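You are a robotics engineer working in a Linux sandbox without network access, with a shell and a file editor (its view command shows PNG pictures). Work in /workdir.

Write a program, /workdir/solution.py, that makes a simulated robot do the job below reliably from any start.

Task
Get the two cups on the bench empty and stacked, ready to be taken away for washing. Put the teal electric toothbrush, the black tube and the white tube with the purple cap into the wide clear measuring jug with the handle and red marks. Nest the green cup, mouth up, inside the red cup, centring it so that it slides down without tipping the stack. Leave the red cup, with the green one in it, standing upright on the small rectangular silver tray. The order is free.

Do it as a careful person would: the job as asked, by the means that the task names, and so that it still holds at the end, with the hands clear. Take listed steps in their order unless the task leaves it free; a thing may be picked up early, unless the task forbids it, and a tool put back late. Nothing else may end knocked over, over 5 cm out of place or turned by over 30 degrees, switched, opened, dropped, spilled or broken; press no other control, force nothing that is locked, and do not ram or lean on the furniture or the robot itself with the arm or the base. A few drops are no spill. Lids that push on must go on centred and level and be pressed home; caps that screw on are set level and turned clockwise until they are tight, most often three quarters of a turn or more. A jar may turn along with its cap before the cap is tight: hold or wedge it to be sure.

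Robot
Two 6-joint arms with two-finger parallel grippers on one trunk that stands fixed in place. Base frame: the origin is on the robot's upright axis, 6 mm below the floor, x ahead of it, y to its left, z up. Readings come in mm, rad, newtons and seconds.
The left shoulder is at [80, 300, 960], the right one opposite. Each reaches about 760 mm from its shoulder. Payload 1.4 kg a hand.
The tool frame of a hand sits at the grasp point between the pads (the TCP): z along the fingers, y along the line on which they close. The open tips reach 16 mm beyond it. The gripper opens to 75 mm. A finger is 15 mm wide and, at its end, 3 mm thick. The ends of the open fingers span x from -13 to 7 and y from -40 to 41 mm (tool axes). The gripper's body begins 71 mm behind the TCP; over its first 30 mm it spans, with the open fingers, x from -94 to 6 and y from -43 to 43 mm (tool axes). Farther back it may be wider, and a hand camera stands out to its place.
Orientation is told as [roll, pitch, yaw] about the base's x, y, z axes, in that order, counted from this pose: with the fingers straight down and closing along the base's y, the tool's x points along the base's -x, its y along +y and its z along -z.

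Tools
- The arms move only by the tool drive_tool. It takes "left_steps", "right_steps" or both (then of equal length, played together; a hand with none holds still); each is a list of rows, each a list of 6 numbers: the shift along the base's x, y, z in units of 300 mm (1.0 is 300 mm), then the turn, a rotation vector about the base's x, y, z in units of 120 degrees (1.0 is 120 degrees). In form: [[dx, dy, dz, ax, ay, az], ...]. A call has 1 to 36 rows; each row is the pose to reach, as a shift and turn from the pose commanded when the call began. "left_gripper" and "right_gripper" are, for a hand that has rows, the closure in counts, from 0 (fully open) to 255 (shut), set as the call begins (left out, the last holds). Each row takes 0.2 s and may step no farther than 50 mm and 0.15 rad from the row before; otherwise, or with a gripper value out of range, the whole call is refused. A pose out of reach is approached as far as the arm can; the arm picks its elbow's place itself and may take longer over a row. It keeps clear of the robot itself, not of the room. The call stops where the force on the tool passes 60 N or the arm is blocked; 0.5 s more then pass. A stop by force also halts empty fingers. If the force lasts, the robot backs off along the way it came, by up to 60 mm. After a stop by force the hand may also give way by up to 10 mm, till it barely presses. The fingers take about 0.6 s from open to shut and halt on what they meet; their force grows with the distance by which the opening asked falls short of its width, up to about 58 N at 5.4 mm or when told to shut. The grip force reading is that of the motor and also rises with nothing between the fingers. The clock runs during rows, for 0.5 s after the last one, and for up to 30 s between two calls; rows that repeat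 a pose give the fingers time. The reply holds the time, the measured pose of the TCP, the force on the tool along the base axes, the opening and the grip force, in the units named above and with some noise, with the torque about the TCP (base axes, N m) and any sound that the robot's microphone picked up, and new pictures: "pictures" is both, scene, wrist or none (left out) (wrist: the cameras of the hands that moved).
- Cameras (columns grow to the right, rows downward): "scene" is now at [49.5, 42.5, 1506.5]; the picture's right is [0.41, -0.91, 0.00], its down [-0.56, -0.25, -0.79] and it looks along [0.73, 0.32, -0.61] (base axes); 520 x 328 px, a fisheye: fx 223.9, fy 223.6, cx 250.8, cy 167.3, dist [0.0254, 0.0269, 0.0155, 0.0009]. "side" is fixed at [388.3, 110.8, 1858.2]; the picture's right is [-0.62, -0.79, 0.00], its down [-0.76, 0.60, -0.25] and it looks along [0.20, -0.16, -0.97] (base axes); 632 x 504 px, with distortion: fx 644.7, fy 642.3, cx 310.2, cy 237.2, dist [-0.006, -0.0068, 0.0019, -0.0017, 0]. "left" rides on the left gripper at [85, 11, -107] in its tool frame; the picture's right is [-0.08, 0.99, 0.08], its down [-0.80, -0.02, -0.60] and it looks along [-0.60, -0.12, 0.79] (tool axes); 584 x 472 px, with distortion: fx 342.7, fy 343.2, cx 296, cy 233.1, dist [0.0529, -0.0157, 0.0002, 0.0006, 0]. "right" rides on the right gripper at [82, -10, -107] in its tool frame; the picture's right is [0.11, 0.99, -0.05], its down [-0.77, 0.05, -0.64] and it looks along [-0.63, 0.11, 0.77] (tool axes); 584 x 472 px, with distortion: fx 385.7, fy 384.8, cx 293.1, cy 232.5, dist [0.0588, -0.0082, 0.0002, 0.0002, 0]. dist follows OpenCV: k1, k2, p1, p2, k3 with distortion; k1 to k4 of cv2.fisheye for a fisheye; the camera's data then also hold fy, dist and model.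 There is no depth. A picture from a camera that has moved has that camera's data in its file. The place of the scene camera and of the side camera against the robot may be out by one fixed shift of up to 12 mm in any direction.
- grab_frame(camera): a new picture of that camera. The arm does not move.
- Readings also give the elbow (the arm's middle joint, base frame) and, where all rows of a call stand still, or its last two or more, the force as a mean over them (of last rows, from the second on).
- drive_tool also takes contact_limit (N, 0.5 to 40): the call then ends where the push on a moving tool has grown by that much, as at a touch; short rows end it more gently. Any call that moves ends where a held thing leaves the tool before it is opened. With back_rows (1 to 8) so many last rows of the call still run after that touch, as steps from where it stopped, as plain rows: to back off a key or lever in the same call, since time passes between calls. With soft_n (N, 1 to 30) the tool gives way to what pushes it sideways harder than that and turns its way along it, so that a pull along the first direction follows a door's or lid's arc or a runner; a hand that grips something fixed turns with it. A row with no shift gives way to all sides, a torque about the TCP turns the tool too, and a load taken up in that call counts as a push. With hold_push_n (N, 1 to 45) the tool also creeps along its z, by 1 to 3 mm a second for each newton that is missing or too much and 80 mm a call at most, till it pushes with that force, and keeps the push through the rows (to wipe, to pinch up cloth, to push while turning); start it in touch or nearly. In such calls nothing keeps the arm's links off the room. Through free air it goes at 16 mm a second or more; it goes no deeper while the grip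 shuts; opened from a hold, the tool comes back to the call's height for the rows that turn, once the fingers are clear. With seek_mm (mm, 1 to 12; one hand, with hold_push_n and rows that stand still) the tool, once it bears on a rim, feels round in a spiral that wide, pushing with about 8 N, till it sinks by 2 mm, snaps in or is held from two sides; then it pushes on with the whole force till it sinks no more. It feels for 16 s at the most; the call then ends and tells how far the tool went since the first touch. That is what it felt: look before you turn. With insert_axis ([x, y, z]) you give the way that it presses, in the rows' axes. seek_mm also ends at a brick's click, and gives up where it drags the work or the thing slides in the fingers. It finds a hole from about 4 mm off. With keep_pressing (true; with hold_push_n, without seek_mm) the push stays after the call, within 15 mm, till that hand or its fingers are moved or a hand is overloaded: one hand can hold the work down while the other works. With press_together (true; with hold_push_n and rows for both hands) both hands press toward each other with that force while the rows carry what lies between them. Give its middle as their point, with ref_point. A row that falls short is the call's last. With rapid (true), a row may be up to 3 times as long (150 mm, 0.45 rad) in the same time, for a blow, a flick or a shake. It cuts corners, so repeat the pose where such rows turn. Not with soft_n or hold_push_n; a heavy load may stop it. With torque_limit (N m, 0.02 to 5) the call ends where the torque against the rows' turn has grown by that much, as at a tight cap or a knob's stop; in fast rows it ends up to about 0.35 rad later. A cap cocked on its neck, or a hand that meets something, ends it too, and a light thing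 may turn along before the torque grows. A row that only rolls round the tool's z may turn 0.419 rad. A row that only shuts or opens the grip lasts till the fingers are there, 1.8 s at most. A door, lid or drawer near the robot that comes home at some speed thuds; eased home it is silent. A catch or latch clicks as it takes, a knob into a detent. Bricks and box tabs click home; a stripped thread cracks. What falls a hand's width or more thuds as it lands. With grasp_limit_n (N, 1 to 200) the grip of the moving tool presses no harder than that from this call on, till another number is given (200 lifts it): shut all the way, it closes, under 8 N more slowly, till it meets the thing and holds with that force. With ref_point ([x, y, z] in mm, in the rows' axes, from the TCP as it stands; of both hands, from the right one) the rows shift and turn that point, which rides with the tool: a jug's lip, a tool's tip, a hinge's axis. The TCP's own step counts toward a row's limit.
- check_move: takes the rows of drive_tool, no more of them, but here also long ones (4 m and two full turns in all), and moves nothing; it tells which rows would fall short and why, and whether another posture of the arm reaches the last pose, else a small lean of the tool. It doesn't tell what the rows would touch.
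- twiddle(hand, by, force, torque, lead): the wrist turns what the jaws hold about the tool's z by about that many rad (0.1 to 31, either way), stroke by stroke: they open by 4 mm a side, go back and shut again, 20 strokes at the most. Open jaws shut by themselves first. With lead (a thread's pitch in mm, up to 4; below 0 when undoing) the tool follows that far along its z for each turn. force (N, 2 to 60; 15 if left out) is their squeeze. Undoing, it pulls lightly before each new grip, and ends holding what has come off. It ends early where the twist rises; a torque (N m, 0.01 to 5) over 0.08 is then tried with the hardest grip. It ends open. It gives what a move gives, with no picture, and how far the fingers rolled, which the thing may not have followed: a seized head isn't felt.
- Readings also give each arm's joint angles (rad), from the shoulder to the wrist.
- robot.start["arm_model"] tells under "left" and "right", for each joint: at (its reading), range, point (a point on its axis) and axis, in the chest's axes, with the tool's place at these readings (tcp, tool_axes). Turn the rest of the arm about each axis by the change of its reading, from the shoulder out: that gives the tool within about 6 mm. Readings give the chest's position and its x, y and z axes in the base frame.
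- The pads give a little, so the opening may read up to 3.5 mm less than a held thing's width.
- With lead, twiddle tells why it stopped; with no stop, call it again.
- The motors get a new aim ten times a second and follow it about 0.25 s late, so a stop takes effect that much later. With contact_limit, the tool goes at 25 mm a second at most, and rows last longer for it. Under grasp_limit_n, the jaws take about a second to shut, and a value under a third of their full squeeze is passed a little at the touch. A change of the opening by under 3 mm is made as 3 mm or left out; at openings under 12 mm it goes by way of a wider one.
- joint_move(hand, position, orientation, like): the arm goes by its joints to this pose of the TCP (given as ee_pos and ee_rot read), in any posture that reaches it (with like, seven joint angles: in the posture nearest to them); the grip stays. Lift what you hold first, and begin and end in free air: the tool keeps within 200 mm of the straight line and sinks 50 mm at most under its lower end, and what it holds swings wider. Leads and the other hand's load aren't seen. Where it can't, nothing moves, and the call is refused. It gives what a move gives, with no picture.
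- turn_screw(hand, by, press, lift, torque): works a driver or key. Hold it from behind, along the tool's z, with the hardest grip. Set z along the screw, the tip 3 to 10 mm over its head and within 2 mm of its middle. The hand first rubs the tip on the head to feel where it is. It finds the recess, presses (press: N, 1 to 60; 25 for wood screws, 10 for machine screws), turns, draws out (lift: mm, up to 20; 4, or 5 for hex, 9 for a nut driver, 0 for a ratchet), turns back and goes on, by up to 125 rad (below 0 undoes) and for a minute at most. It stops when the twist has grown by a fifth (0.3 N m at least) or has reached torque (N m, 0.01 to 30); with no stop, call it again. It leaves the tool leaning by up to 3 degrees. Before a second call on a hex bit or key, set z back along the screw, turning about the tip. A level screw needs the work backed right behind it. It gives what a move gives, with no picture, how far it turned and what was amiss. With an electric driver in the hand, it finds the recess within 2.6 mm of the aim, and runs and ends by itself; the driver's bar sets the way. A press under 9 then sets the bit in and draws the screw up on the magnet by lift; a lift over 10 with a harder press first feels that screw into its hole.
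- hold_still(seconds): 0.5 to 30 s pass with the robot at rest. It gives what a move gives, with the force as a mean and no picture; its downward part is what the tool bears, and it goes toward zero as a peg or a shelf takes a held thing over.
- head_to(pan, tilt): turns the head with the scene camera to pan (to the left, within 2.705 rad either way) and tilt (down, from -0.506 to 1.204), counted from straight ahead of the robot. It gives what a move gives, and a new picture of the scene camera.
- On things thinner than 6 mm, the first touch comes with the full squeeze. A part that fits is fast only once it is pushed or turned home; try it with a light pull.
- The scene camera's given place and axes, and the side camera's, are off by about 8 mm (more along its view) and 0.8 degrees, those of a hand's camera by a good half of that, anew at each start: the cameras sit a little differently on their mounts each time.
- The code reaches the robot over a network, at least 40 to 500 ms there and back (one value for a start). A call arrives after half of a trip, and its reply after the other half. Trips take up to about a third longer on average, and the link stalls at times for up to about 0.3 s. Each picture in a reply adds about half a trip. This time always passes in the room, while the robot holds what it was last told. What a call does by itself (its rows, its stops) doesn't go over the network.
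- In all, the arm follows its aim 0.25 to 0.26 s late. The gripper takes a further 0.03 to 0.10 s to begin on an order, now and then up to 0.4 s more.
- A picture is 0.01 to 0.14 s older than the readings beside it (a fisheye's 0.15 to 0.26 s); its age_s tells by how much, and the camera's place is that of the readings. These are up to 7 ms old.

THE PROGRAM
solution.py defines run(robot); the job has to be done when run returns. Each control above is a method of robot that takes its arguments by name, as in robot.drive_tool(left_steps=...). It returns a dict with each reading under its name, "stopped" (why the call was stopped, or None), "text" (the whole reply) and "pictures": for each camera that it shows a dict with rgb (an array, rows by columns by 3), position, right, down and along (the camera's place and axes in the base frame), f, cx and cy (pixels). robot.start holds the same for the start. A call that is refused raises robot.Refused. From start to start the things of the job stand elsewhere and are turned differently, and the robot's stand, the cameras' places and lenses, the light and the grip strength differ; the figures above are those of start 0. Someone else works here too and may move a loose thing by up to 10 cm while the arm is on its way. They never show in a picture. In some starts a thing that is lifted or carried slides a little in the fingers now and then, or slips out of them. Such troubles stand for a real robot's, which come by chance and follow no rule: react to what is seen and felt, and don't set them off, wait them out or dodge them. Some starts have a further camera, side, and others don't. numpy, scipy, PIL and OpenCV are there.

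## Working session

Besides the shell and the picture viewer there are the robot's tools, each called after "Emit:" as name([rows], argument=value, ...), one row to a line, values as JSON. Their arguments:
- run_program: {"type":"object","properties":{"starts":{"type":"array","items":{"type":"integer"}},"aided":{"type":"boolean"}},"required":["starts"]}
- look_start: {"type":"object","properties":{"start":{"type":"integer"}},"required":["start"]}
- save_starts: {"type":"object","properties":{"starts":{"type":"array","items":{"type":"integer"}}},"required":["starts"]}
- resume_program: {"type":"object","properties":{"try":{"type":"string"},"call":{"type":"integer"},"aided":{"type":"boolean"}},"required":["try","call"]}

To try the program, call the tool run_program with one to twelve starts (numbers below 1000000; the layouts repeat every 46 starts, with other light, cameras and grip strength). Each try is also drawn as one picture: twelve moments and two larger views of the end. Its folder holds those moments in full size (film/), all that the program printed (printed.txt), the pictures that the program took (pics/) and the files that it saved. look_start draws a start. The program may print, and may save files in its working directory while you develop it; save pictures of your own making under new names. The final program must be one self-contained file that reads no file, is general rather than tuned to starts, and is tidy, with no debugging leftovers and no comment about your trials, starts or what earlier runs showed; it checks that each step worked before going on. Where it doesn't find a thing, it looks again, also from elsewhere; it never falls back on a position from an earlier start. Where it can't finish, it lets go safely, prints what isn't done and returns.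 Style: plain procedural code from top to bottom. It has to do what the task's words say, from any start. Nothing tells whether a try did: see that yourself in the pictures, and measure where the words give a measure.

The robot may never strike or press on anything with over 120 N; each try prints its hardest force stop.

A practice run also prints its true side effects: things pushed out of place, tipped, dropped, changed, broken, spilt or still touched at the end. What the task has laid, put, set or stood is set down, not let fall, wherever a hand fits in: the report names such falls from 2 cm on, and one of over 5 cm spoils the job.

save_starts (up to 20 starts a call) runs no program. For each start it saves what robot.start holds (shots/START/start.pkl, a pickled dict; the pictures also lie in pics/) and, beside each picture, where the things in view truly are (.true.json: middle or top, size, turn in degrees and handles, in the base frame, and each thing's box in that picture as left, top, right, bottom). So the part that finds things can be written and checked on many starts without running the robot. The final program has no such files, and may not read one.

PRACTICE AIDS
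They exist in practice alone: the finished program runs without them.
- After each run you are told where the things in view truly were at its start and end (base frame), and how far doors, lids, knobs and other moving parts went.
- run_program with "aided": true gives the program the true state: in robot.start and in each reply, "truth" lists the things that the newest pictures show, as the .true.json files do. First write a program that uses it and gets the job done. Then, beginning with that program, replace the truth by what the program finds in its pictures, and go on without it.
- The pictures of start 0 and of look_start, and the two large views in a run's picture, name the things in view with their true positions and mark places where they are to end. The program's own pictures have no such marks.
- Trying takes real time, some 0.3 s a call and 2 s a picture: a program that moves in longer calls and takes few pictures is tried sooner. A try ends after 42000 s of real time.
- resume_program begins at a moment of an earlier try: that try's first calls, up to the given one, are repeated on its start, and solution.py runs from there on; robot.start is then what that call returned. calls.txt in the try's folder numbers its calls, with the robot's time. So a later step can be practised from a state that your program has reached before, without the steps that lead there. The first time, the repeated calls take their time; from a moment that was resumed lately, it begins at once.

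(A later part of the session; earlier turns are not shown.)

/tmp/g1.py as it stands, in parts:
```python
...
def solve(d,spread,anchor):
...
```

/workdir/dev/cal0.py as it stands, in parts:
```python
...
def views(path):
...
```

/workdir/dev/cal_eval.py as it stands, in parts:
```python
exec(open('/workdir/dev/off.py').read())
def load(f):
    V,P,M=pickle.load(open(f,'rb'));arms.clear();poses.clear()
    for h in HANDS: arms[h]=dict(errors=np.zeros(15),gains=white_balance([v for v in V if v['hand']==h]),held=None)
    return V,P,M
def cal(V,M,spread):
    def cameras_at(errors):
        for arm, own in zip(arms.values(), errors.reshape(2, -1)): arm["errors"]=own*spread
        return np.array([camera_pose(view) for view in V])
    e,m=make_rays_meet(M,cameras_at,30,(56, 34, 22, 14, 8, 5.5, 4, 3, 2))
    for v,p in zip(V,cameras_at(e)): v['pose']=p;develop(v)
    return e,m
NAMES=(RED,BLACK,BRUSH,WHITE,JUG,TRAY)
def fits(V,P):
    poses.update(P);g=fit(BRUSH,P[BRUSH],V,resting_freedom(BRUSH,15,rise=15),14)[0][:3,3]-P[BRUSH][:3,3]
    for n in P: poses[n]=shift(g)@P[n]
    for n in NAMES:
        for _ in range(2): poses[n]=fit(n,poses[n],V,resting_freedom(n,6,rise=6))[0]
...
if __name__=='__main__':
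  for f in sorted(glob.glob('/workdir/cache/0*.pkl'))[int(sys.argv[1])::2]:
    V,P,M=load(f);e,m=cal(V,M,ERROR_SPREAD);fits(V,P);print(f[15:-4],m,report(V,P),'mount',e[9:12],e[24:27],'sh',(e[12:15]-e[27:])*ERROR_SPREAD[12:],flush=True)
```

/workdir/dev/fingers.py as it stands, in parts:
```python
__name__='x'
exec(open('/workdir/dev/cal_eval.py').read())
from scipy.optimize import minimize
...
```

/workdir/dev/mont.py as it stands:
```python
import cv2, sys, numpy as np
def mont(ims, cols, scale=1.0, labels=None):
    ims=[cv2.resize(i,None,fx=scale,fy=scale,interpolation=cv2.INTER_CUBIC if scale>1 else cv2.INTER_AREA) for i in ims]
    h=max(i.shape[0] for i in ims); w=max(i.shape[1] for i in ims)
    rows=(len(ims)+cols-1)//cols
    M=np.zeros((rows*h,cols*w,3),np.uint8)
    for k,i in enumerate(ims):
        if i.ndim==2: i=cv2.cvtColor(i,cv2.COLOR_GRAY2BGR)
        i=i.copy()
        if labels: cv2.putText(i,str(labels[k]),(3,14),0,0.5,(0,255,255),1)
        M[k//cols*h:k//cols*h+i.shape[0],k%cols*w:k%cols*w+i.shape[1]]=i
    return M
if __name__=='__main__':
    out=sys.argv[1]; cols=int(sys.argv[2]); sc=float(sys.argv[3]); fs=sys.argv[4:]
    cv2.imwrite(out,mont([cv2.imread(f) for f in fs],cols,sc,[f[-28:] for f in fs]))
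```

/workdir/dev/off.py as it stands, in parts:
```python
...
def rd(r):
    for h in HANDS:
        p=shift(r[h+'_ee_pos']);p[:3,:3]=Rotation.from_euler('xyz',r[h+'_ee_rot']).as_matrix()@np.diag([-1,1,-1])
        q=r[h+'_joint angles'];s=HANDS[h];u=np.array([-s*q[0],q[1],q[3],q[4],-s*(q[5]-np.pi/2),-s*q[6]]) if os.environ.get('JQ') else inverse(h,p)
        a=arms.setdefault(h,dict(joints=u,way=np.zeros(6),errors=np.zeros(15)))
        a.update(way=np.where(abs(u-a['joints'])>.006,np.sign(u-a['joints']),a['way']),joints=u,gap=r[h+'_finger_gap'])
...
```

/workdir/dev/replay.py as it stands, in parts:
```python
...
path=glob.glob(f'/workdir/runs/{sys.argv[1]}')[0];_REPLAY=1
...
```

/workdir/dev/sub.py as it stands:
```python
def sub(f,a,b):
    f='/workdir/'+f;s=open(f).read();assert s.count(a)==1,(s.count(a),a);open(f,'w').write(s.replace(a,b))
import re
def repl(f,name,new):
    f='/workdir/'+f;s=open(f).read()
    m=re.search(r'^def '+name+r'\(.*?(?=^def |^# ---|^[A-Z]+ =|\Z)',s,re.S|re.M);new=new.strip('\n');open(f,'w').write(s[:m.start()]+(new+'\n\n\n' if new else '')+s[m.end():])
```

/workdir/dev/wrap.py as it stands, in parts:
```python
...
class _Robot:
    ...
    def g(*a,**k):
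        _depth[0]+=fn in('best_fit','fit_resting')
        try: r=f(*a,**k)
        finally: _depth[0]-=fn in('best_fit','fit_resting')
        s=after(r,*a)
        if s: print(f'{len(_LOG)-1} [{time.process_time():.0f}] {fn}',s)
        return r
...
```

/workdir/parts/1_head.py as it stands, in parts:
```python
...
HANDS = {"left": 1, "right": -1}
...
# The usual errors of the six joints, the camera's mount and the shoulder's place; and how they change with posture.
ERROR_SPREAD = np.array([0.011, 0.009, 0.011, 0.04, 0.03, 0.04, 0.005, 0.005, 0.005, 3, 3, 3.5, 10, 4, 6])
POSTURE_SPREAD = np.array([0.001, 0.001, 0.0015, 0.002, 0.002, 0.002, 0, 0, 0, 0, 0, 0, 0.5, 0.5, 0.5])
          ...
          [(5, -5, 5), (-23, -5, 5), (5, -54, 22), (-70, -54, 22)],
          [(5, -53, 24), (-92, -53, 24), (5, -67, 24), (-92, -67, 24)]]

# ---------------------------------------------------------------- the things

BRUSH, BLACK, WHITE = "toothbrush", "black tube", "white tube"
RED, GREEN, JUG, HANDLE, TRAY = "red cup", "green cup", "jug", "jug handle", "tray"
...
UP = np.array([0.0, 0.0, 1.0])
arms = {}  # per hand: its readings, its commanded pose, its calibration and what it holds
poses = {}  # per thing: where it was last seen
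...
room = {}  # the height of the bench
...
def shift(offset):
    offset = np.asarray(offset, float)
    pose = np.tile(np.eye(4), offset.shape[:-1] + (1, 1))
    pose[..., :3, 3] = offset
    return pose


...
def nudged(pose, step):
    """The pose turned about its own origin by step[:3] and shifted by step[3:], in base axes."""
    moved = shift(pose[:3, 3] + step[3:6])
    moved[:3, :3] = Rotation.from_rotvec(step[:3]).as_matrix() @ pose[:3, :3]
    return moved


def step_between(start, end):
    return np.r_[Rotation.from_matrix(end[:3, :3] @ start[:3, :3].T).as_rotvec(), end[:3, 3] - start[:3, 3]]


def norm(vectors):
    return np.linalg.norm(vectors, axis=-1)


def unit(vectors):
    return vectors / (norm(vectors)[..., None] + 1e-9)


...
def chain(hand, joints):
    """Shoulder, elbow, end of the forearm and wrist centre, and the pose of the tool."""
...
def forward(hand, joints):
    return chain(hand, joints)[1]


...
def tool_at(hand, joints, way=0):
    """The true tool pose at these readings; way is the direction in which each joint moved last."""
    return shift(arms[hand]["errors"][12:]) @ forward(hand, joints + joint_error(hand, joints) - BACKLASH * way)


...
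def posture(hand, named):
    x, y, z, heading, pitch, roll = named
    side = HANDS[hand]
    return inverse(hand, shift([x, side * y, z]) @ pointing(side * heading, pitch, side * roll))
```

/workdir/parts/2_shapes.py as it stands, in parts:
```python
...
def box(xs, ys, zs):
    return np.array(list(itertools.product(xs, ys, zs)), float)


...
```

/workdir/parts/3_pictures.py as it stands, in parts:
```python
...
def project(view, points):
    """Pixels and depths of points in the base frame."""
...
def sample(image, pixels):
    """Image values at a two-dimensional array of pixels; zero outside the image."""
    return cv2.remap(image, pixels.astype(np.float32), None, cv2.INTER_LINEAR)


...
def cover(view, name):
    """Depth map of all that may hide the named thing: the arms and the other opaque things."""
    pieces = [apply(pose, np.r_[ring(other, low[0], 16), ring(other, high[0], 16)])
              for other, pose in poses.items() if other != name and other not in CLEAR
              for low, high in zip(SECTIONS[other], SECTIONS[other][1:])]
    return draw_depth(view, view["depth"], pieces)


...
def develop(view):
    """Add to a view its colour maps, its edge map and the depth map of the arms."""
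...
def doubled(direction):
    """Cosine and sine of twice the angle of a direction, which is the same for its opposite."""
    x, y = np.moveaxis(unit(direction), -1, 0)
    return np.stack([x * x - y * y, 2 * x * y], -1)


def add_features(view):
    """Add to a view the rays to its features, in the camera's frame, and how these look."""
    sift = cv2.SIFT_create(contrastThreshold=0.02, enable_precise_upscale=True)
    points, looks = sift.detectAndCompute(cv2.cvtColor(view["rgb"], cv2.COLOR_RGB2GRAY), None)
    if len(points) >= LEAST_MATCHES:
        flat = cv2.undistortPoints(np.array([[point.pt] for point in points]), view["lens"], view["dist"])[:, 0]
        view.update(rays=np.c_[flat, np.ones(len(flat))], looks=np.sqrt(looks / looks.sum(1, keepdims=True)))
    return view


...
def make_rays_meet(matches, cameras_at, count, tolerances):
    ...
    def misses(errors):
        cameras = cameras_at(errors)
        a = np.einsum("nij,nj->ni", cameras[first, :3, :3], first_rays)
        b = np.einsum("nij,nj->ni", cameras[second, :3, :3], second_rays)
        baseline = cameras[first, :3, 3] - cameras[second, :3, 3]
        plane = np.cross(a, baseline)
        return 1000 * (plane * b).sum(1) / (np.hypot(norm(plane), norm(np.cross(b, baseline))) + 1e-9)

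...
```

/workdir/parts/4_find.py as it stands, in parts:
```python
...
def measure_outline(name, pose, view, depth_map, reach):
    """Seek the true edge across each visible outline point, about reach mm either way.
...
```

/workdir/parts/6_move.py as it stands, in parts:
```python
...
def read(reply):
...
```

View /tmp/a.png

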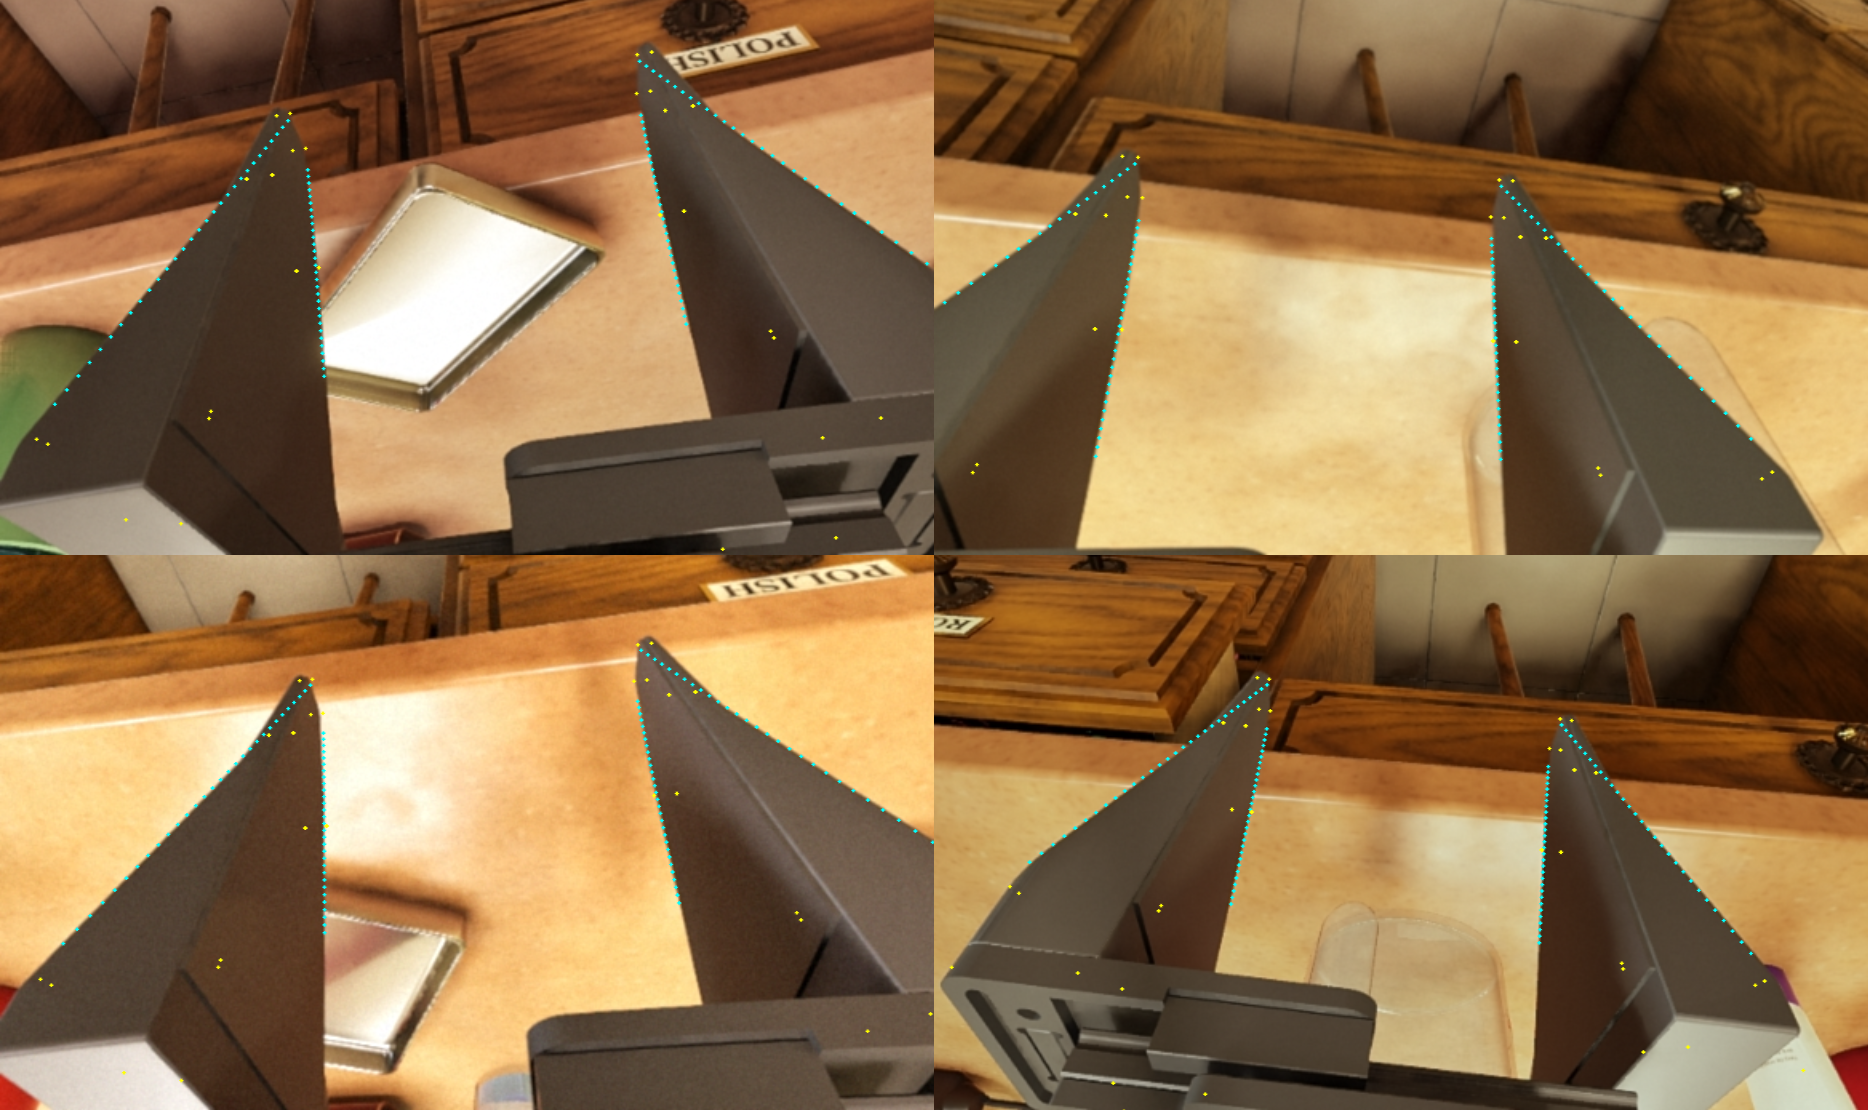

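```bash
cd /workdir && python3 - <<'EOF'
import sys;sys.path.insert(0,'dev')
from sub import *
sub('parts/1_head.py','''          [(5, -53, 24), (-92, -53, 24), (5, -67, 24), (-92, -67, 24)]]
''','''          [(5, -53, 24), (-92, -53, 24), (5, -67, 24), (-92, -67, 24)]]
# The two straight edges of an open finger that the hand's own camera sees against the room.
FINGER_EDGES = np.array([[(-9, 37.5, 12), (-34.2, 37.5, -25)], [(5, 46.7, -12), (5, 61.2, -48)]])
''')
repl('parts/3_pictures.py','camera_pose','''
def camera_mount(view):
    """The true pose of a view's camera in the tool frame."""
    arm = arms[view["hand"]]
    return nudged(np.eye(4), arm["errors"][6:12]) @ shift(arm["camera_offset"]) @ view["mount"]


def camera_pose(view):
    hand = view["hand"]
    return tool_at(hand, view["arms"][hand][0], view["way"]) @ camera_mount(view)
''')
sub('parts/3_pictures.py','''def add_features(view):''','''def find_camera_offset(views):
    """How far a hand's camera sits from its told place, by the edges of the fingers, which stay put in its views."""
    edges = np.mean([view["edges"] for view in views], 0)
    ends = np.r_[FINGER_EDGES, FINGER_EDGES * [1, -1, 1]]
    points, offset = np.linspace(ends[:, 0], ends[:, 1], 30, axis=1), np.zeros(3)
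    for blur, span in ((4, 18), (1.5, 3.5), (0.7, 0.7)):
        offsets = offset + box(*[np.linspace(-span, span, 17)] * 3)
        pixels = project({**views[0], "pose": views[0]["mount"]}, points - offsets[:, None, None])[0]
        along = doubled(np.gradient(pixels, axis=2)).reshape(len(offsets), -1, 2)
        found = sample(cv2.GaussianBlur(edges, (0, 0), blur), pixels.reshape(along.shape))
        offset = offsets[(found * along).sum((1, 2)).argmin()]
    return offset


def add_features(view):''')
sub('dev/cal_eval.py','''    return V,P,M
''','''    for v in V: v['pose']=forward(v['hand'],v['arms'][v['hand']][0])@v['mount'];develop(v)
    for h in HANDS: arms[h]['camera_offset']=find_camera_offset([v for v in V if v['hand']==h])
    return V,P,M
''')
sub('parts/1_head.py','0.005, 0.005, 0.005, 3, 3, 3.5, 10, 4, 6]','0.005, 0.005, 0.005, 0.5, 0.5, 0.5, 10, 4, 6]')
sub('dev/off.py',"errors=np.zeros(15)))","errors=np.zeros(15),camera_offset=np.zeros(3)))")
EOF
(python3 dev/cal_eval.py 0 & python3 dev/cal_eval.py 1; wait) | sort
```

```text
005_start1 3596 gauge [ 7.5  8.3 -7.5] sd [1.2 1.7 1.6] L-R [ 4.1 -0.7 -0.8] sd [0.5 0.2 0.9] mount [-6.7  0.3 -6.1] [ 6.1 -2.3  7.8] sh [-13.3 -10.7  -2.3]
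005_start13 2368 gauge [  6.    0.4 -12.7] sd [1.7 0.8 2.7] L-R [-1.  1. -2.] sd [1.4 0.3 0.2] mount [-3.8  0.4  2. ] [ 0.5 -1.4  0.4] sh [20.5 -0.7 -8.7]
005_start17 2833 gauge [-11.8   0.9 -10.7] sd [2.2 0.9 1.5] L-R [ 1.1 -0.7 -1.7] sd [0.6 0.5 0.4] mount [-3.4  0.3  2.2] [-1.9 -1.3  1. ] sh [16.  -2.1 -7.3]
005_start2 2040 gauge [ -7.   -6.3 -10.2] sd [2.2 1.7 1.9] L-R [-2.   0.7  2.3] sd [0.6 0.3 0.4] mount [-2.5  1.3  2.5] [-2.3  0.3  0.4] sh [4.4 2.  2.1]
005_start24 2602 gauge [-5.1  0.3 -6.1] sd [2.4 1.1 1.7] L-R [-0.9  2.6 -1. ] sd [1.1 0.6 1. ] mount [-2.4 -0.2  2.4] [-1.2 -1.   2.3] sh [ 8.3  2.4 -4.4]
005_start29 1725 gauge [-12.1  -0.5  -3.3] sd [1.9 0.8 1.4] L-R [-2.6  0.9  1.7] sd [0.8 0.5 0.3] mount [-1.3  0.8  2.1] [-2.2 -0.4  0.4] sh [-10.4  -8.    1.1]
005_start3 2369 gauge [ 2.1  2.2 -5.8] sd [3.2 0.8 1.4] L-R [-5.8 -0.8  3.5] sd [0.6 0.4 0.3] mount [-0.7  0.2  1.6] [-1.   0.7  2.8] sh [15.2 -2.9  1.6]
005_start34 2425 gauge [-1.3 -6.6 -7. ] sd [2.5 1.6 1.7] L-R [ 4.8  0.6 -2.1] sd [0.3 0.2 0.7] mount [-2.6  0.3  2. ] [-2. -0.  3.] sh [-2.3 -5.  -0.6]
005_start4 2327 gauge [-1.4  5.6 -7. ] sd [0.9 0.3 1. ] L-R [-1.9  1.4  4.1] sd [0.5 0.3 0.5] mount [-3.3  0.3  4.1] [-3.5  0.2  2.1] sh [12.2 -0.6 -0.3]
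005_start5 1739 gauge [-7.8  0.8 -6.1] sd [1.2 0.9 1.2] L-R [-4.8  0.9  2.2] sd [0.3 0.6 1. ] mount [-2.9  0.7  0.3] [-3.1 -1.  -0.6] sh [-27.7  -1.7   8. ]
005_start7 2165 gauge [-9.6 -1.1 -3.3] sd [1.8 0.8 1.4] L-R [-7.5  3.9  4.8] sd [0.7 0.6 0.5] mount [-2.8  0.4  1.6] [-2.1  0.   1.2] sh [-2.5  7.9  9.1]
006_start0 2074 gauge [-1.9 -0.9 -7.6] sd [1.1 1.3 0.8] L-R [-2.3  1.   3.6] sd [0.5 0.3 0.7] mount [-1.4  0.5  0.7] [-1.9 -0.2  1.8] sh [-6.3  3.5 10. ]
013_start2 2190 gauge [ -6.9  -6.4 -10.3] sd [2.1 1.7 1.9] L-R [-2.6  0.9  2.9] sd [0.5 0.2 0.3] mount [-2.8  0.6  2.1] [-2.5  0.4  0.7] sh [4.7 2.5 2.6]
013_start3 2413 gauge [ 2.   2.7 -6.2] sd [3.  0.8 1.5] L-R [-3.4 -0.7  2.8] sd [0.8 0.4 0.2] mount [-0.8  0.2  1. ] [-2.1  0.9  2.4] sh [17.5 -3.2  1.6]
014_start0 2132 gauge [-3.  -0.5 -6.9] sd [1.6 1.2 0.9] L-R [-3.   1.6  2.8] sd [0.4 0.2 0.6] mount [-3.2  1.1 -0. ] [-2.5  0.7  1.5] sh [-6.2  4.4  6.1]
014_start1 3543 gauge [ 8.1  8.  -8.3] sd [1.3 1.6 1.6] L-R [ 4.  -0.5 -1.4] sd [0.8 0.2 0.9] mount [-6.6  0.2 -4.3] [ 4.7 -2.3  9.1] sh [-13.6 -11.5  -3.2]
```

```bash
cd /workdir && cat > dev/lin.py <<'EOF'
"""linearised evidence (epipolar + outlines at the true places) about each survey view's pose"""
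__name__='x'
exec(open('/workdir/dev/cal_eval.py').read())
def epi(M,C,K):
    i,j,a,b=M
    def ray(r,k):
        x=r[:,:2]/r[:,2:];return unit(np.c_[x*(1+k[:,:1]+k[:,1:]*(x*x).sum(1,keepdims=True)),np.ones(len(x))])
    a=np.einsum('nij,nj->ni',C[i,:3,:3],ray(a,K[i//9]));b=np.einsum('nij,nj->ni',C[j,:3,:3],ray(b,K[j//9]));t=C[i,:3,3]-C[j,:3,3];p=np.cross(a,t)
    return 1000*(p*b).sum(1)/np.hypot(norm(p),norm(np.cross(b,t)))
for f in sorted(glob.glob('/workdir/cache/0*.pkl'))[int(sys.argv[1])::2]:
    V,P,M=load(f);cal(V,M,ERROR_SPREAD);fits(V,P);g=np.mean([poses[n][:3,3]-P[n][:3,3] for n in NAMES],0);poses.update(P)
    C=shift(-g)@np.array([v['pose'] for v in V]);K=np.zeros((2,2));S=np.r_[np.tile([.003]*3+[3]*3,18),[.005]*4]
    for it,(tol,reach) in enumerate(((4,4),(3,3),(2,2),(2,1),(1.5,0),(1.5,0))):
        at=lambda x:epi(M,np.array([nudged(c,s) for c,s in zip(C,x[:108].reshape(18,6))]),K+x[108:].reshape(2,2))
        r=at(0*S);J=np.array([(at(1e-3*e*S)-r)/1e-3 for e in np.eye(112)]).T;w=1/(1+(r/tol)**2)**2/2
        H=J.T*w@J;b=-J.T*w@r;Ho=0*H;bo=0*b
        for k,v in enumerate(V):
            v['pose']=C[k]
            for n in (RED,BLACK,BRUSH,WHITE):
                o=measure_outline(n,P[n],v,cover(v,n),reach)
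                if o:
                    A=-np.c_[np.cross(o[0]-C[k,:3,3],o[1]),o[1]]*S[:6];s=slice(6*k,6*k+6);Ho[s,s]+=.1*A.T*o[3]@A;bo[s]+=.1*A.T*o[3]@o[2]
        x=np.linalg.solve(H+Ho+np.eye(112),b+bo)*S
        if it<5: C=np.array([nudged(c,s) for c,s in zip(C,x[:108].reshape(18,6))]);K=K+x[108:].reshape(2,2)
    pickle.dump(dict(C=C,K=K,H=(H+Ho)/np.outer(S,S),b=(b+bo)/S,V=[{k:v[k] for k in('hand','mount','way','arms')} for v in V],off={h:arms[h]['camera_offset'] for h in HANDS}),open(f.replace('cache/','cache/lin_'),'wb'))
    print(f[15:-4],np.median(abs(r)).round(2),(K*1000).ravel(),flush=True)
EOF
(python3 dev/lin.py 0 & python3 dev/lin.py 1; wait) | sort
cat > dev/ard.py <<'EOF'
exec(open('/workdir/dev/off.py').read())
np.set_printoptions(precision=2,linewidth=200)
def basis(h,v,cp):
    q=v['arms'][h][0];pt,T=chain(h,q);Q=T[:3,:3];p=T[:3,3];n=np.array([-np.sin(q[0]),np.cos(q[0]),0]);e=np.cross(n,UP);p0=pt[0]-20*e;d=unit(np.diff(pt,axis=0))
    ax=np.array([UP,n,n,n,np.cross(n,d[2]),Q[:,2]]);o=np.array([p0,*pt,pt[3]])
    tw=lambda a,o:np.r_[a,np.cross(a,cp-o)]*np.pi/180;tr=lambda a:np.r_[0,0,0,a]
    J=np.array([tw(a,b) for a,b in zip(ax,o)])
    ms=[(1.2,(o[1]+o[2])/2,1),(.9,(o[2]+o[3])/2,2),(.8,(o[3]+o[4])/2,3),(.75,o[4]+80*Q[:,2],5)]
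    tau=np.array([sum(m*np.cross(x-o[j],[0,0,-9.81e-3])@ax[j] for m,x,l in ms if l>=j) for j in range(6)])
    I=np.eye(3)
    return dict(joint=J,roll=[tw(d[0],pt[0]),tw(d[1],pt[1]),tw(d[2],pt[2])],gain=J*(q-[0,.3,1.6,0,0,0])[:,None],grav=J*tau[:,None],sgn=J*np.tanh(tau/.05)[:,None],way=J*v['way'][:,None],
      base=[tr(a) for a in I],baserot=[tw(a,p0) for a in I[:2]],link=[tr(a) for a in(e,n,*d)],tool=[tr(a) for a in Q.T],toolrot=[tw(a,p) for a in Q.T],cart=[tw(a,p) for a in I],
      warp=[tr(a*b/100) for a in I for b in p-[400,200*HANDS[h],1050]],sin=J*np.sin(2*q)[:,None],cos=J*np.cos(2*q)[:,None])
D=[pickle.load(open(f,'rb')) for f in sorted(glob.glob('/workdir/cache/lin_00*'))]
for d in D:
    # nonlinear joint offsets first, so that the linearisation holds
    d['B']=[];d['y']=[];d['q0']={}
    from scipy.optimize import least_squares
    for s,h in zip((slice(0,9),slice(9,18)),HANDS):
        cam=lambda v,x:forward(h,v['arms'][h][0]+x)@shift(d['off'][h])@v['mount']
        x=least_squares(lambda x:np.concatenate([step_between(cam(v,x),c)*[500,500,500,1,1,1] for v,c in zip(d['V'][s],d['C'][s])]),np.zeros(6)).x;d['q0'][h]=x
        for v,c in zip(d['V'][s],d['C'][s]):
            B=basis(h,dict(v,arms={h:(v['arms'][h][0]+x,0)}),c[:3,3]);d['B'].append(B);d['y'].append(step_between(cam(v,x),c)+np.degrees(x)@B['joint'])
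    d['y']=np.r_[np.ravel(d['y']),d['K'].ravel()]
def ard(keys,show=True):
    sizes=[len(D[0]['B'][0][k]) for k in keys];n=sum(sizes);var=np.ones(n);vv=np.array([1e-6]*3+[1]*3);vk=np.array([1e-5,1e-5]);mu=np.zeros(n);As=[]
    for d in D:
        A=np.zeros((112,2*n+112));A[:,2*n:]=np.eye(112)
        for k,B in enumerate(d['B']): A[6*k:6*k+6,k//9*n:k//9*n+n]=np.concatenate([B[x] for x in keys]).T
        As.append((A.T@d['H']@A,A.T@(d['H']@d['y']+d['b']),d['y']@d['H']@d['y']+2*d['y']@d['b']))
    for it in range(150):
        s=np.sqrt(np.r_[var,var,np.tile(vv,18),vk,vk]);X=[];G=[];ev=0
        for H,b,c in As:
            L=H*np.outer(s,s)+np.eye(len(s));Cv=np.linalg.inv(L);x=Cv@(b*s);X.append(x*s);G.append(1-np.diag(Cv));ev+=c-x@(b*s)+np.linalg.slogdet(L)[1]
        X=np.array(X);G=np.array(G);f=lambda sl,m:(X[:,sl]**2).reshape(-1,m).sum(0)/(G[:,sl].reshape(-1,m).sum(0)+1e-9)+1e-14
        var=f(slice(0,2*n),n);vv=f(slice(2*n,2*n+108),6);vk=f(slice(-4,None),2)
    print(keys,'evidence',round(ev/len(D),1),'view sd',np.degrees(vv[:3]**.5),vv[3:]**.5,'K',1000*vk**.5)
    if show:
      for k,sl in zip(keys,np.split(np.arange(n),np.cumsum(sizes)[:-1])): print('  ',k,var[sl]**.5,'mean',X[:,:2*n].reshape(-1,n).mean(0)[sl])
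    return X
if __name__=='__main__':
    ard(['joint','grav','way','base','tool','toolrot']);ard(list(D[0]['B'][0]))
EOF
OMP_NUM_THREADS=1 python3 dev/ard.py
```

```text
005_start1 0.57 [-0.4  0.5 -3.2  1.6]
005_start13 0.6 [-1.   0.  -0.1  0.2]
005_start17 0.58 [-0.8 -0.1 -2.5 -1.2]
005_start2 0.65 [-2.8  2.4 -1.9 -1. ]
005_start24 0.53 [-2.3 -0.2 -2.7 -1.1]
005_start29 0.65 [-1.2  2.2 -1.4 -2.4]
005_start3 0.55 [-2.1  1.4 -1.   0.7]
005_start34 0.5 [-2.   0.9 -2.5 -1.4]
005_start4 0.66 [-0.8 -1.4 -1.8 -1.5]
005_start5 0.62 [ 0.5  0.7 -0.6 -0.4]
005_start7 0.56 [-2.7 -0.6 -1.  -1.2]
006_start0 0.6 [ 0.5  0.  -0.8 -1.5]
013_start2 0.7 [-1.5  1.6 -0.1 -0.4]
013_start3 0.59 [-1.2 -0.9 -0.6  0.5]
014_start0 0.59 [ 0.1 -0.4 -0.7 -0.5]
014_start1 0.55 [ 0.9 -1.3 -3.2  3.9]
['joint', 'grav', 'way', 'base', 'tool', 'toolrot'] evidence 433.6 view sd [0.07 0.11 0.08] [0.26 0.   1.29] K [0.36 0.  ]
   joint [0.48 0.38 0.39 2.25 1.56 2.38] mean [ 0.09  0.19  0.26 -0.06  0.1   0.91]
   grav [0.   0.05 0.   0.35 0.57 0.  ] mean [ 0.    0.04  0.    0.32  0.49 -0.  ]
   way [0.15 0.   0.   0.   0.   0.09] mean [-0.15 -0.    0.   -0.   -0.   -0.08]
   base [9.43 2.63 7.53] mean [ 1.05 -0.93  6.53]
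   tool [0.74 0.   0.53] mean [-0.5   0.    0.02]
   toolrot [0.31 0.26 0.46] mean [ 0.04 -0.12  0.03]
['joint', 'roll', 'gain', 'grav', 'sgn', 'way', 'base', 'baserot', 'link', 'tool', 'toolrot', 'cart', 'warp', 'sin', 'cos'] evidence 388.3 view sd [0.01 0.02 0.04] [0.   0.1  0.68] K [0.51 0.  ]
   joint [0.48 0.41 0.29 2.21 1.57 2.32] mean [ 0.06  0.16  0.14 -0.1   0.1   0.87]
   roll [0.   0.04 0.  ] mean [ 0.    0.01 -0.  ]
   gain [0. 0. 0. 0. 0. 0.] mean [-0.  0. -0. -0. -0. -0.]
   grav [0.   0.05 0.   0.23 0.44 0.  ] mean [0.   0.04 0.   0.19 0.2  0.  ]
   sgn [0.   0.41 0.29 0.2  0.01 0.  ] mean [0.   0.16 0.14 0.17 0.   0.  ]
   way [0.14 0.02 0.   0.04 0.   0.05] mean [-0.14 -0.01  0.   -0.03 -0.   -0.04]
   base [9.7  2.4  2.48] mean [ 1.47 -0.56  0.66]
   baserot [0.   0.91] mean [ 0.   -0.83]
   link [1.18 0.31 0.83 0.   0.02] mean [-0.5  -0.01  0.03 -0.   -0.  ]
   tool [0.73 0.   0.75] mean [-0.51 -0.    0.02]
   toolrot [0.3  0.25 0.54] mean [ 0.04 -0.06  0.07]
   cart [0. 0. 0.] mean [-0. -0.  0.]
   warp [0.02 0.07 0.2  0.05 0.22 0.22 0.   0.56 0.  ] mean [ 0.   -0.    0.01 -0.   -0.05 -0.04 -0.    0.13 -0.  ]
   sin [0.   0.   0.   0.05 0.3  0.  ] mean [-0.    0.    0.    0.01 -0.26  0.  ]
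   cos [0.04 0.   0.   0.   0.03 0.  ] mean [-0.    0.   -0.    0.    0.01 -0.  ]
```

```bash
cd /workdir && cat > /tmp/ard2.py <<'EOF'
__name__='x'
exec(open('/workdir/dev/ard.py').read())
X=ard(['base','baserot','tool','joint','toolrot','grav','way','sgn'])
n=(X.shape[1]-112)//2
np.set_printoptions(precision=1)
for x in X: print(x[:3],x[4].round(2),x[5:8],x[8:14],'|',x[n:n+3],x[n+4].round(2),x[n+5:n+8],x[n+8:n+14])
EOF
OMP_NUM_THREADS=1 python3 /tmp/ard2.py; python3 - <<'EOF'
import pickle
for s in (0,1,5):
    r=pickle.load(open(f'/workdir/shots/{s}/start.pkl','rb'));print({k:v for k,v in r.items() if 'chest' in k or 'elbow' in k or 'angles' in k or 'pos' in k})
print(r['arm_model']['left'])
EOF
```

```text
['base', 'baserot', 'tool', 'joint', 'toolrot', 'grav', 'way', 'sgn'] evidence 397.3 view sd [0.   0.06 0.05] [0.21 0.18 1.1 ] K [0.54 0.  ]
   base [9.55 2.47 2.69] mean [ 1.44 -0.61  0.76]
   baserot [0.04 0.93] mean [ 0.   -0.84]
   tool [0.68 0.   0.67] mean [-0.45 -0.   -0.03]
   joint [0.48 0.33 0.37 2.23 1.57 2.41] mean [ 0.06  0.12  0.21 -0.16  0.12  0.89]
   toolrot [0.3  0.25 0.36] mean [ 0.05 -0.07  0.03]
   grav [0.   0.04 0.   0.27 0.68 0.  ] mean [0.   0.04 0.   0.24 0.64 0.  ]
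   way [0.14 0.   0.   0.02 0.   0.05] mean [-0.14 -0.    0.   -0.01 -0.   -0.04]
   sgn [0.   0.33 0.37 0.2  0.1  0.  ] mean [0.   0.12 0.21 0.17 0.07 0.  ]
[-14.7  -3.8   3.2] -0.27 [-0.7 -0.  -0.6] [-1.  -0.  -0.  -3.6 -3.   2.2] | [-5.  -0.3  0.6] -1.21 [-0. -0.  0.] [-0.3  0.3  0.2 -1.9 -1.2 -3.4]
[3.2 0.4 2.2] -1.11 [-0.4  0.   0.3] [0.2 0.2 0.2 0.2 0.9 1.1] | [-17.8  -0.4   1.4] -1.3 [-0.7 -0.  -0.2] [ 0.3  0.2  0.1 -4.5  0.6  3. ]
[17.7  1.3 -1.6] -1.04 [-0.1  0.   0. ] [ 0.3  0.2  0.5  3.3  1.5 -0.2] | [-0.3 -1.   2.9] -1.33 [ 0.  -0.  -0.4] [-0.2  0.3  0.4 -0.9 -0.9 -1.2]
[4.4 3.  1.1] -1.58 [-0.2  0.  -0.2] [ 1.   0.6  0.3  0.5  3.3 -0. ] | [ 4.  -0.7  1.2] -0.94 [-0.4 -0.  -0.5] [ 0.2  0.2  0.3  0.3  0.1 -0. ]
[ 8.2  0.7 -0.5] -0.81 [-0.3 -0.   0.3] [0.4 0.1 0.1 1.7 1.6 0.9] | [-0.3 -1.6  1.9] -0.78 [ 0.2 -0.   0.1] [-0.1  0.1  0.2 -0.7 -0.5  1.1]
[ 5.2 -3.  -0.8] -0.92 [ 0.1  0.  -0.4] [-0.7  0.   0.4  0.4 -2.2  2. ] | [14.2  1.   0.2] -0.55 [-0.5 -0.  -0.3] [0.6 0.1 0.3 2.9 1.8 0.4]
[ 4.6 -1.3  1.5] -0.88 [0.  0.  0.3] [0.6 0.1 0.3 0.3 1.7 2.4] | [-13.6  -2.6   0.9] -0.31 [-0.5  0.   0.2] [-0.5 -0.1  0.1 -4.1 -2.   2. ]
[-6.1  0.9  1.3] -0.72 [-0.7  0.   0. ] [ 0.4 -0.1  0.2 -2.1  1.4 -1.8] | [ 2.6  4.1 -0.7] -0.99 [-0.7  0.   0.7] [ 0.5  0.1  0.1  0.4  1.6 -5.2]
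[ 6.5 -2.9 -1.3] -1.04 [-1.3 -0.   1.7] [-0.1  0.1  0.1  1.1 -0.1  1.9] | [-7.9 -4.   2.5] -0.5 [-0.6 -0.  -0.2] [-0.2 -0.1  0.3 -2.5 -0.4  5.2]
[-6.6 -0.5  4.6] -0.75 [-0.7  0.  -0.2] [ 0.   0.2  0.2 -2.  -0.2  0.1] | [19.6 -0.5 -4. ] -0.52 [-1.5 -0.  -0.7] [-0.7 -0.   0.3  4.1 -2.   1.1]
[7.9 0.5 1.8] -0.78 [-0.8  0.  -0. ] [0.4 0.3 0.1 1.9 1.3 1.3] | [ 8.7 -4.7 -1.4] -0.07 [-0.5  0.  -0.1] [ 0.  -0.2  0.   1.8 -1.3  2.6]
[-3.7  2.8  4.4] -0.98 [-0.   0.  -0.6] [ 0.4  0.4  0.2 -1.2  1.8  1.6] | [ 3.9 -1.7 -3.2] -0.88 [-0.4 -0.   0.2] [-0.3 -0.1  0.2  0.6 -0.9  4.6]
{'left_ee_pos': [396.8, 299.7, 885.1], 'left_joint angles': [0.005, 0.466, 0.0, 1.628, 1.047, 1.578, -0.003], 'left_elbow': [199.1, 299.0, 1196.0], 'right_ee_pos': [397.2, -297.4, 884.0], 'right_joint angles': [0.003, 0.468, 0.0, 1.63, 1.042, 1.562, -0.005], 'right_elbow': [198.9, -299.0, 1195.8], 'chest position': [0.1, -0.1, 960.0], 'chest axes': [[1.0, 0.0, 0.0], [0.0, 1.0, 0.0], [0.0, 0.0, 1.0]]}
{'left_ee_pos': [392.1, 297.2, 891.5], 'left_joint angles': [0.007, 0.463, 0.0, 1.613, 1.089, 1.566, -0.003], 'left_elbow': [197.9, 299.1, 1196.0], 'right_ee_pos': [396.5, -301.1, 884.0], 'right_joint angles': [-0.005, 0.468, 0.0, 1.63, 1.045, 1.566, -0.005], 'right_elbow': [199.0, -301.2, 1196.2], 'chest position': [0.1, 0.1, 959.9], 'chest axes': [[1.0, 0.0, 0.0], [0.0, 1.0, 0.0], [0.0, 0.0, 1.0]]}
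{'left_ee_pos': [395.6, 297.2, 884.5], 'left_joint angles': [0.005, 0.466, 0.0, 1.63, 1.049, 1.564, -0.005], 'left_elbow': [199.1, 298.9, 1195.7], 'right_ee_pos': [398.9, -299.7, 883.8], 'right_joint angles': [-0.002, 0.469, 0.0, 1.628, 1.038, 1.562, -0.005], 'right_elbow': [199.0, -300.0, 1194.8], 'chest position': [0.0, 0.1, 960.1], 'chest axes': [[1.0, 0.0, 0.0], [0.0, 1.0, 0.0], [0.0, 0.0, 1.0]]}
{'at': [0.00559, 0.4667, 0.0, 1.63101, 1.04824, 1.56434, -0.00471], 'range': [[-2.58309, 3.01942], [-1.53589, 2.05949], [0.0, 0.0], [0.03491, 3.05433], [-1.53589, 1.53589], [0.03491, 3.10669], [-2.05949, 2.05949]], 'point': [[60.0, 300.0, -40.9], [80.0, 299.9, 0.0], [80.0, 299.9, 0.0], [198.8, 299.2, 235.8], [440.7, 297.9, 164.5], [479.9, 297.7, 90.3], [440.2, 297.7, 55.2]], 'axis': [[0.0, 0.0, -1.0], [0.0056, 1.0, 0.0], [0.0, 0.0, 0.0], [0.0056, 1.0, 0.0], [0.0056, 1.0, 0.0], [1.0, -0.0056, -0.0043], [0.0044, 0.0064, 1.0]], 'slides': [False, False, False, False, False, False, False], 'tcp': [395.7, 297.3, -75.7], 'tool_axes': [[-0.9999, 0.0103, 0.0043], [0.0102, 0.9999, -0.0064], [-0.0044, -0.0064, -1.0]]}
```

```bash
cd /workdir && cat > /tmp/ard3.py <<'EOF'
__name__='x'
exec(open('/workdir/dev/ard.py').read())
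keys=['base','baserot','tool','joint','toolrot','grav','way','sgn']
X=ard(keys,False);n=(X.shape[1]-112)//2
def err(h,x,p):
    q=posture(h,(*p,0,0,0));B=basis(h,dict(arms={h:(q,0)},way=np.zeros(6)),forward(h,q)[:3,3])
    for k in('tool','toolrot'): B[k]=0*np.array(B[k])
    return (x@np.concatenate([B[k] for k in keys]))[3:]*[1,HANDS[h],1]
for p in [(400,300,885),(300,300,885),(500,300,885),(400,150,885),(400,0,885),(400,450,885),(400,300,1000),(400,300,780),(300,0,885),(450,150,820)]:
    E=np.array([err(h,x[k*n:k*n+n],p) for x in X for k,h in enumerate(HANDS)]);print(p,E.mean(0),E.std(0))
EOF
OMP_NUM_THREADS=1 python3 /tmp/ard3.py
```

```text
['base', 'baserot', 'tool', 'joint', 'toolrot', 'grav', 'way', 'sgn'] evidence 397.3 view sd [0.   0.06 0.05] [0.21 0.18 1.1 ] K [0.54 0.  ]
(400, 300, 885) [ 0.24 -0.47  1.14] [0.94 1.16 1.23]
(300, 300, 885) [ 0.17 -0.67  1.09] [1.01 1.66 1.29]
(500, 300, 885) [ 0.66 -0.27  0.82] [0.82 1.09 1.28]
(400, 150, 885) [0.17 0.45 0.77] [0.82 3.71 1.14]
(400, 0, 885) [ 0.69  1.01 -0.6 ] [1.95 6.16 1.22]
(400, 450, 885) [ 0.75 -1.17  0.46] [1.12 3.72 1.39]
(400, 300, 1000) [ 0.46 -0.47  1.11] [0.73 1.16 1.23]
(400, 300, 780) [ 0.15 -0.47  1.34] [1.21 1.16 1.23]
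(300, 0, 885) [ 0.43  1.46 -0.72] [2.75 7.21 1.31]
(450, 150, 820) [0.28 0.75 0.71] [0.88 3.46 1.15]
```

```bash
cd /workdir && cat > /tmp/ard4.py <<'EOF'
__name__='x'
exec(open('/workdir/dev/ard.py').read())
import copy
B0=[copy.deepcopy(d['B']) for d in D]
rig=lambda p:np.array([np.r_[a,np.cross(a,p)] for a in np.eye(3)]+[np.r_[0,0,0,a] for a in np.eye(3)])
def comp(xs,ys,zs):
  for hi,h in enumerate(HANDS):
    Q=[posture(h,(*p,0,0,0)) for p in box(xs,ys,zs)];Pp=[forward(h,q)[:3,3] for q in Q];c=np.mean(Pp,0)
    G=[basis(h,dict(arms={h:(q,0)},way=np.zeros(6)),p) for q,p in zip(Q,Pp)];R=np.concatenate([rig(p-c)[:,3:] for p in Pp],1)
    for d,b0 in zip(D,B0):
        for i in range(9*hi,9*hi+9):
            r=rig(d['C'][i][:3,3]-c)
            for k in('joint','grav','sgn'): d['B'][i][k]=b0[i][k]-np.concatenate([g[k][:,3:] for g in G],1)@np.linalg.pinv(R)@r
            d['B'][i]['baserot']=r[:3]*np.pi/180
for bx in [((330,470),(230,370),(820,960)),((280,480),(200,400),(780,980)),((350,450),(250,350),(835,935)),((330,530),(200,400),(800,900)),((300,420),(230,370),(820,960))]:
    print(bx);comp(*bx);ard(['base','baserot','tool','joint','toolrot','grav','way','sgn'],bx[0][0]in(330,350))
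EOF
OMP_NUM_THREADS=1 python3 /tmp/ard4.py
```

```text
((330, 470), (230, 370), (820, 960))
['base', 'baserot', 'tool', 'joint', 'toolrot', 'grav', 'way', 'sgn'] evidence 372.2 view sd [0.   0.06 0.05] [0.17 0.16 1.14] K [0.54 0.  ]
   base [0.37 0.97 1.43] mean [0.09 0.1  0.69]
   baserot [0.09 0.   0.12] mean [-0.    0.    0.02]
   tool [0.61 0.   0.82] mean [-0.37 -0.    0.03]
   joint [0.   0.35 0.39 2.24 1.59 2.45] mean [-0.    0.15  0.22 -0.21  0.12  0.89]
   toolrot [0.3  0.25 0.32] mean [ 0.05 -0.07  0.03]
   grav [0.   0.04 0.   0.25 0.69 0.  ] mean [0.   0.03 0.   0.21 0.66 0.  ]
   way [0.14 0.   0.   0.03 0.   0.05] mean [-0.14 -0.    0.   -0.01 -0.   -0.04]
   sgn [0.   0.35 0.39 0.19 0.09 0.  ] mean [0.   0.15 0.22 0.17 0.07 0.  ]
((280, 480), (200, 400), (780, 980))
['base', 'baserot', 'tool', 'joint', 'toolrot', 'grav', 'way', 'sgn'] evidence 372.0 view sd [0.   0.06 0.05] [0.18 0.15 1.12] K [0.55 0.  ]
((350, 450), (250, 350), (835, 935))
['base', 'baserot', 'tool', 'joint', 'toolrot', 'grav', 'way', 'sgn'] evidence 372.2 view sd [0.   0.06 0.05] [0.16 0.17 1.15] K [0.54 0.  ]
   base [0.25 0.99 1.47] mean [0.03 0.09 0.76]
   baserot [0.09 0.   0.13] mean [-0.    0.    0.02]
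   tool [0.61 0.   0.83] mean [-0.37 -0.    0.01]
   joint [0.   0.34 0.39 2.25 1.59 2.45] mean [-0.    0.15  0.22 -0.21  0.12  0.89]
   toolrot [0.3  0.25 0.33] mean [ 0.05 -0.07  0.03]
   grav [0.   0.04 0.   0.25 0.69 0.  ] mean [0.   0.03 0.   0.22 0.66 0.  ]
   way [0.14 0.   0.   0.03 0.   0.05] mean [-0.14 -0.    0.   -0.01 -0.   -0.04]
   sgn [0.   0.34 0.39 0.19 0.09 0.  ] mean [0.   0.15 0.22 0.17 0.07 0.  ]
((330, 530), (200, 400), (800, 900))
['base', 'baserot', 'tool', 'joint', 'toolrot', 'grav', 'way', 'sgn'] evidence 373.8 view sd [0.   0.06 0.05] [0.15 0.19 1.13] K [0.51 0.  ]
   base [0.77 0.93 1.33] mean [0.4  0.12 0.61]
   baserot [0.12 0.   0.13] mean [-0.01  0.    0.02]
   tool [0.62 0.   0.75] mean [-0.37 -0.    0.02]
   joint [0.   0.35 0.39 2.24 1.58 2.47] mean [-0.    0.16  0.22 -0.21  0.12  0.9 ]
   toolrot [0.3  0.25 0.29] mean [ 0.05 -0.07  0.02]
   grav [0.   0.03 0.   0.24 0.69 0.  ] mean [0.   0.03 0.   0.2  0.66 0.  ]
   way [0.14 0.   0.   0.03 0.   0.05] mean [-0.14 -0.    0.   -0.02 -0.   -0.04]
   sgn [0.   0.35 0.39 0.19 0.09 0.  ] mean [0.   0.16 0.22 0.17 0.06 0.  ]
((300, 420), (230, 370), (820, 960))
['base', 'baserot', 'tool', 'joint', 'toolrot', 'grav', 'way', 'sgn'] evidence 371.5 view sd [0.   0.06 0.05] [0.19 0.13 1.11] K [0.54 0.  ]
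```

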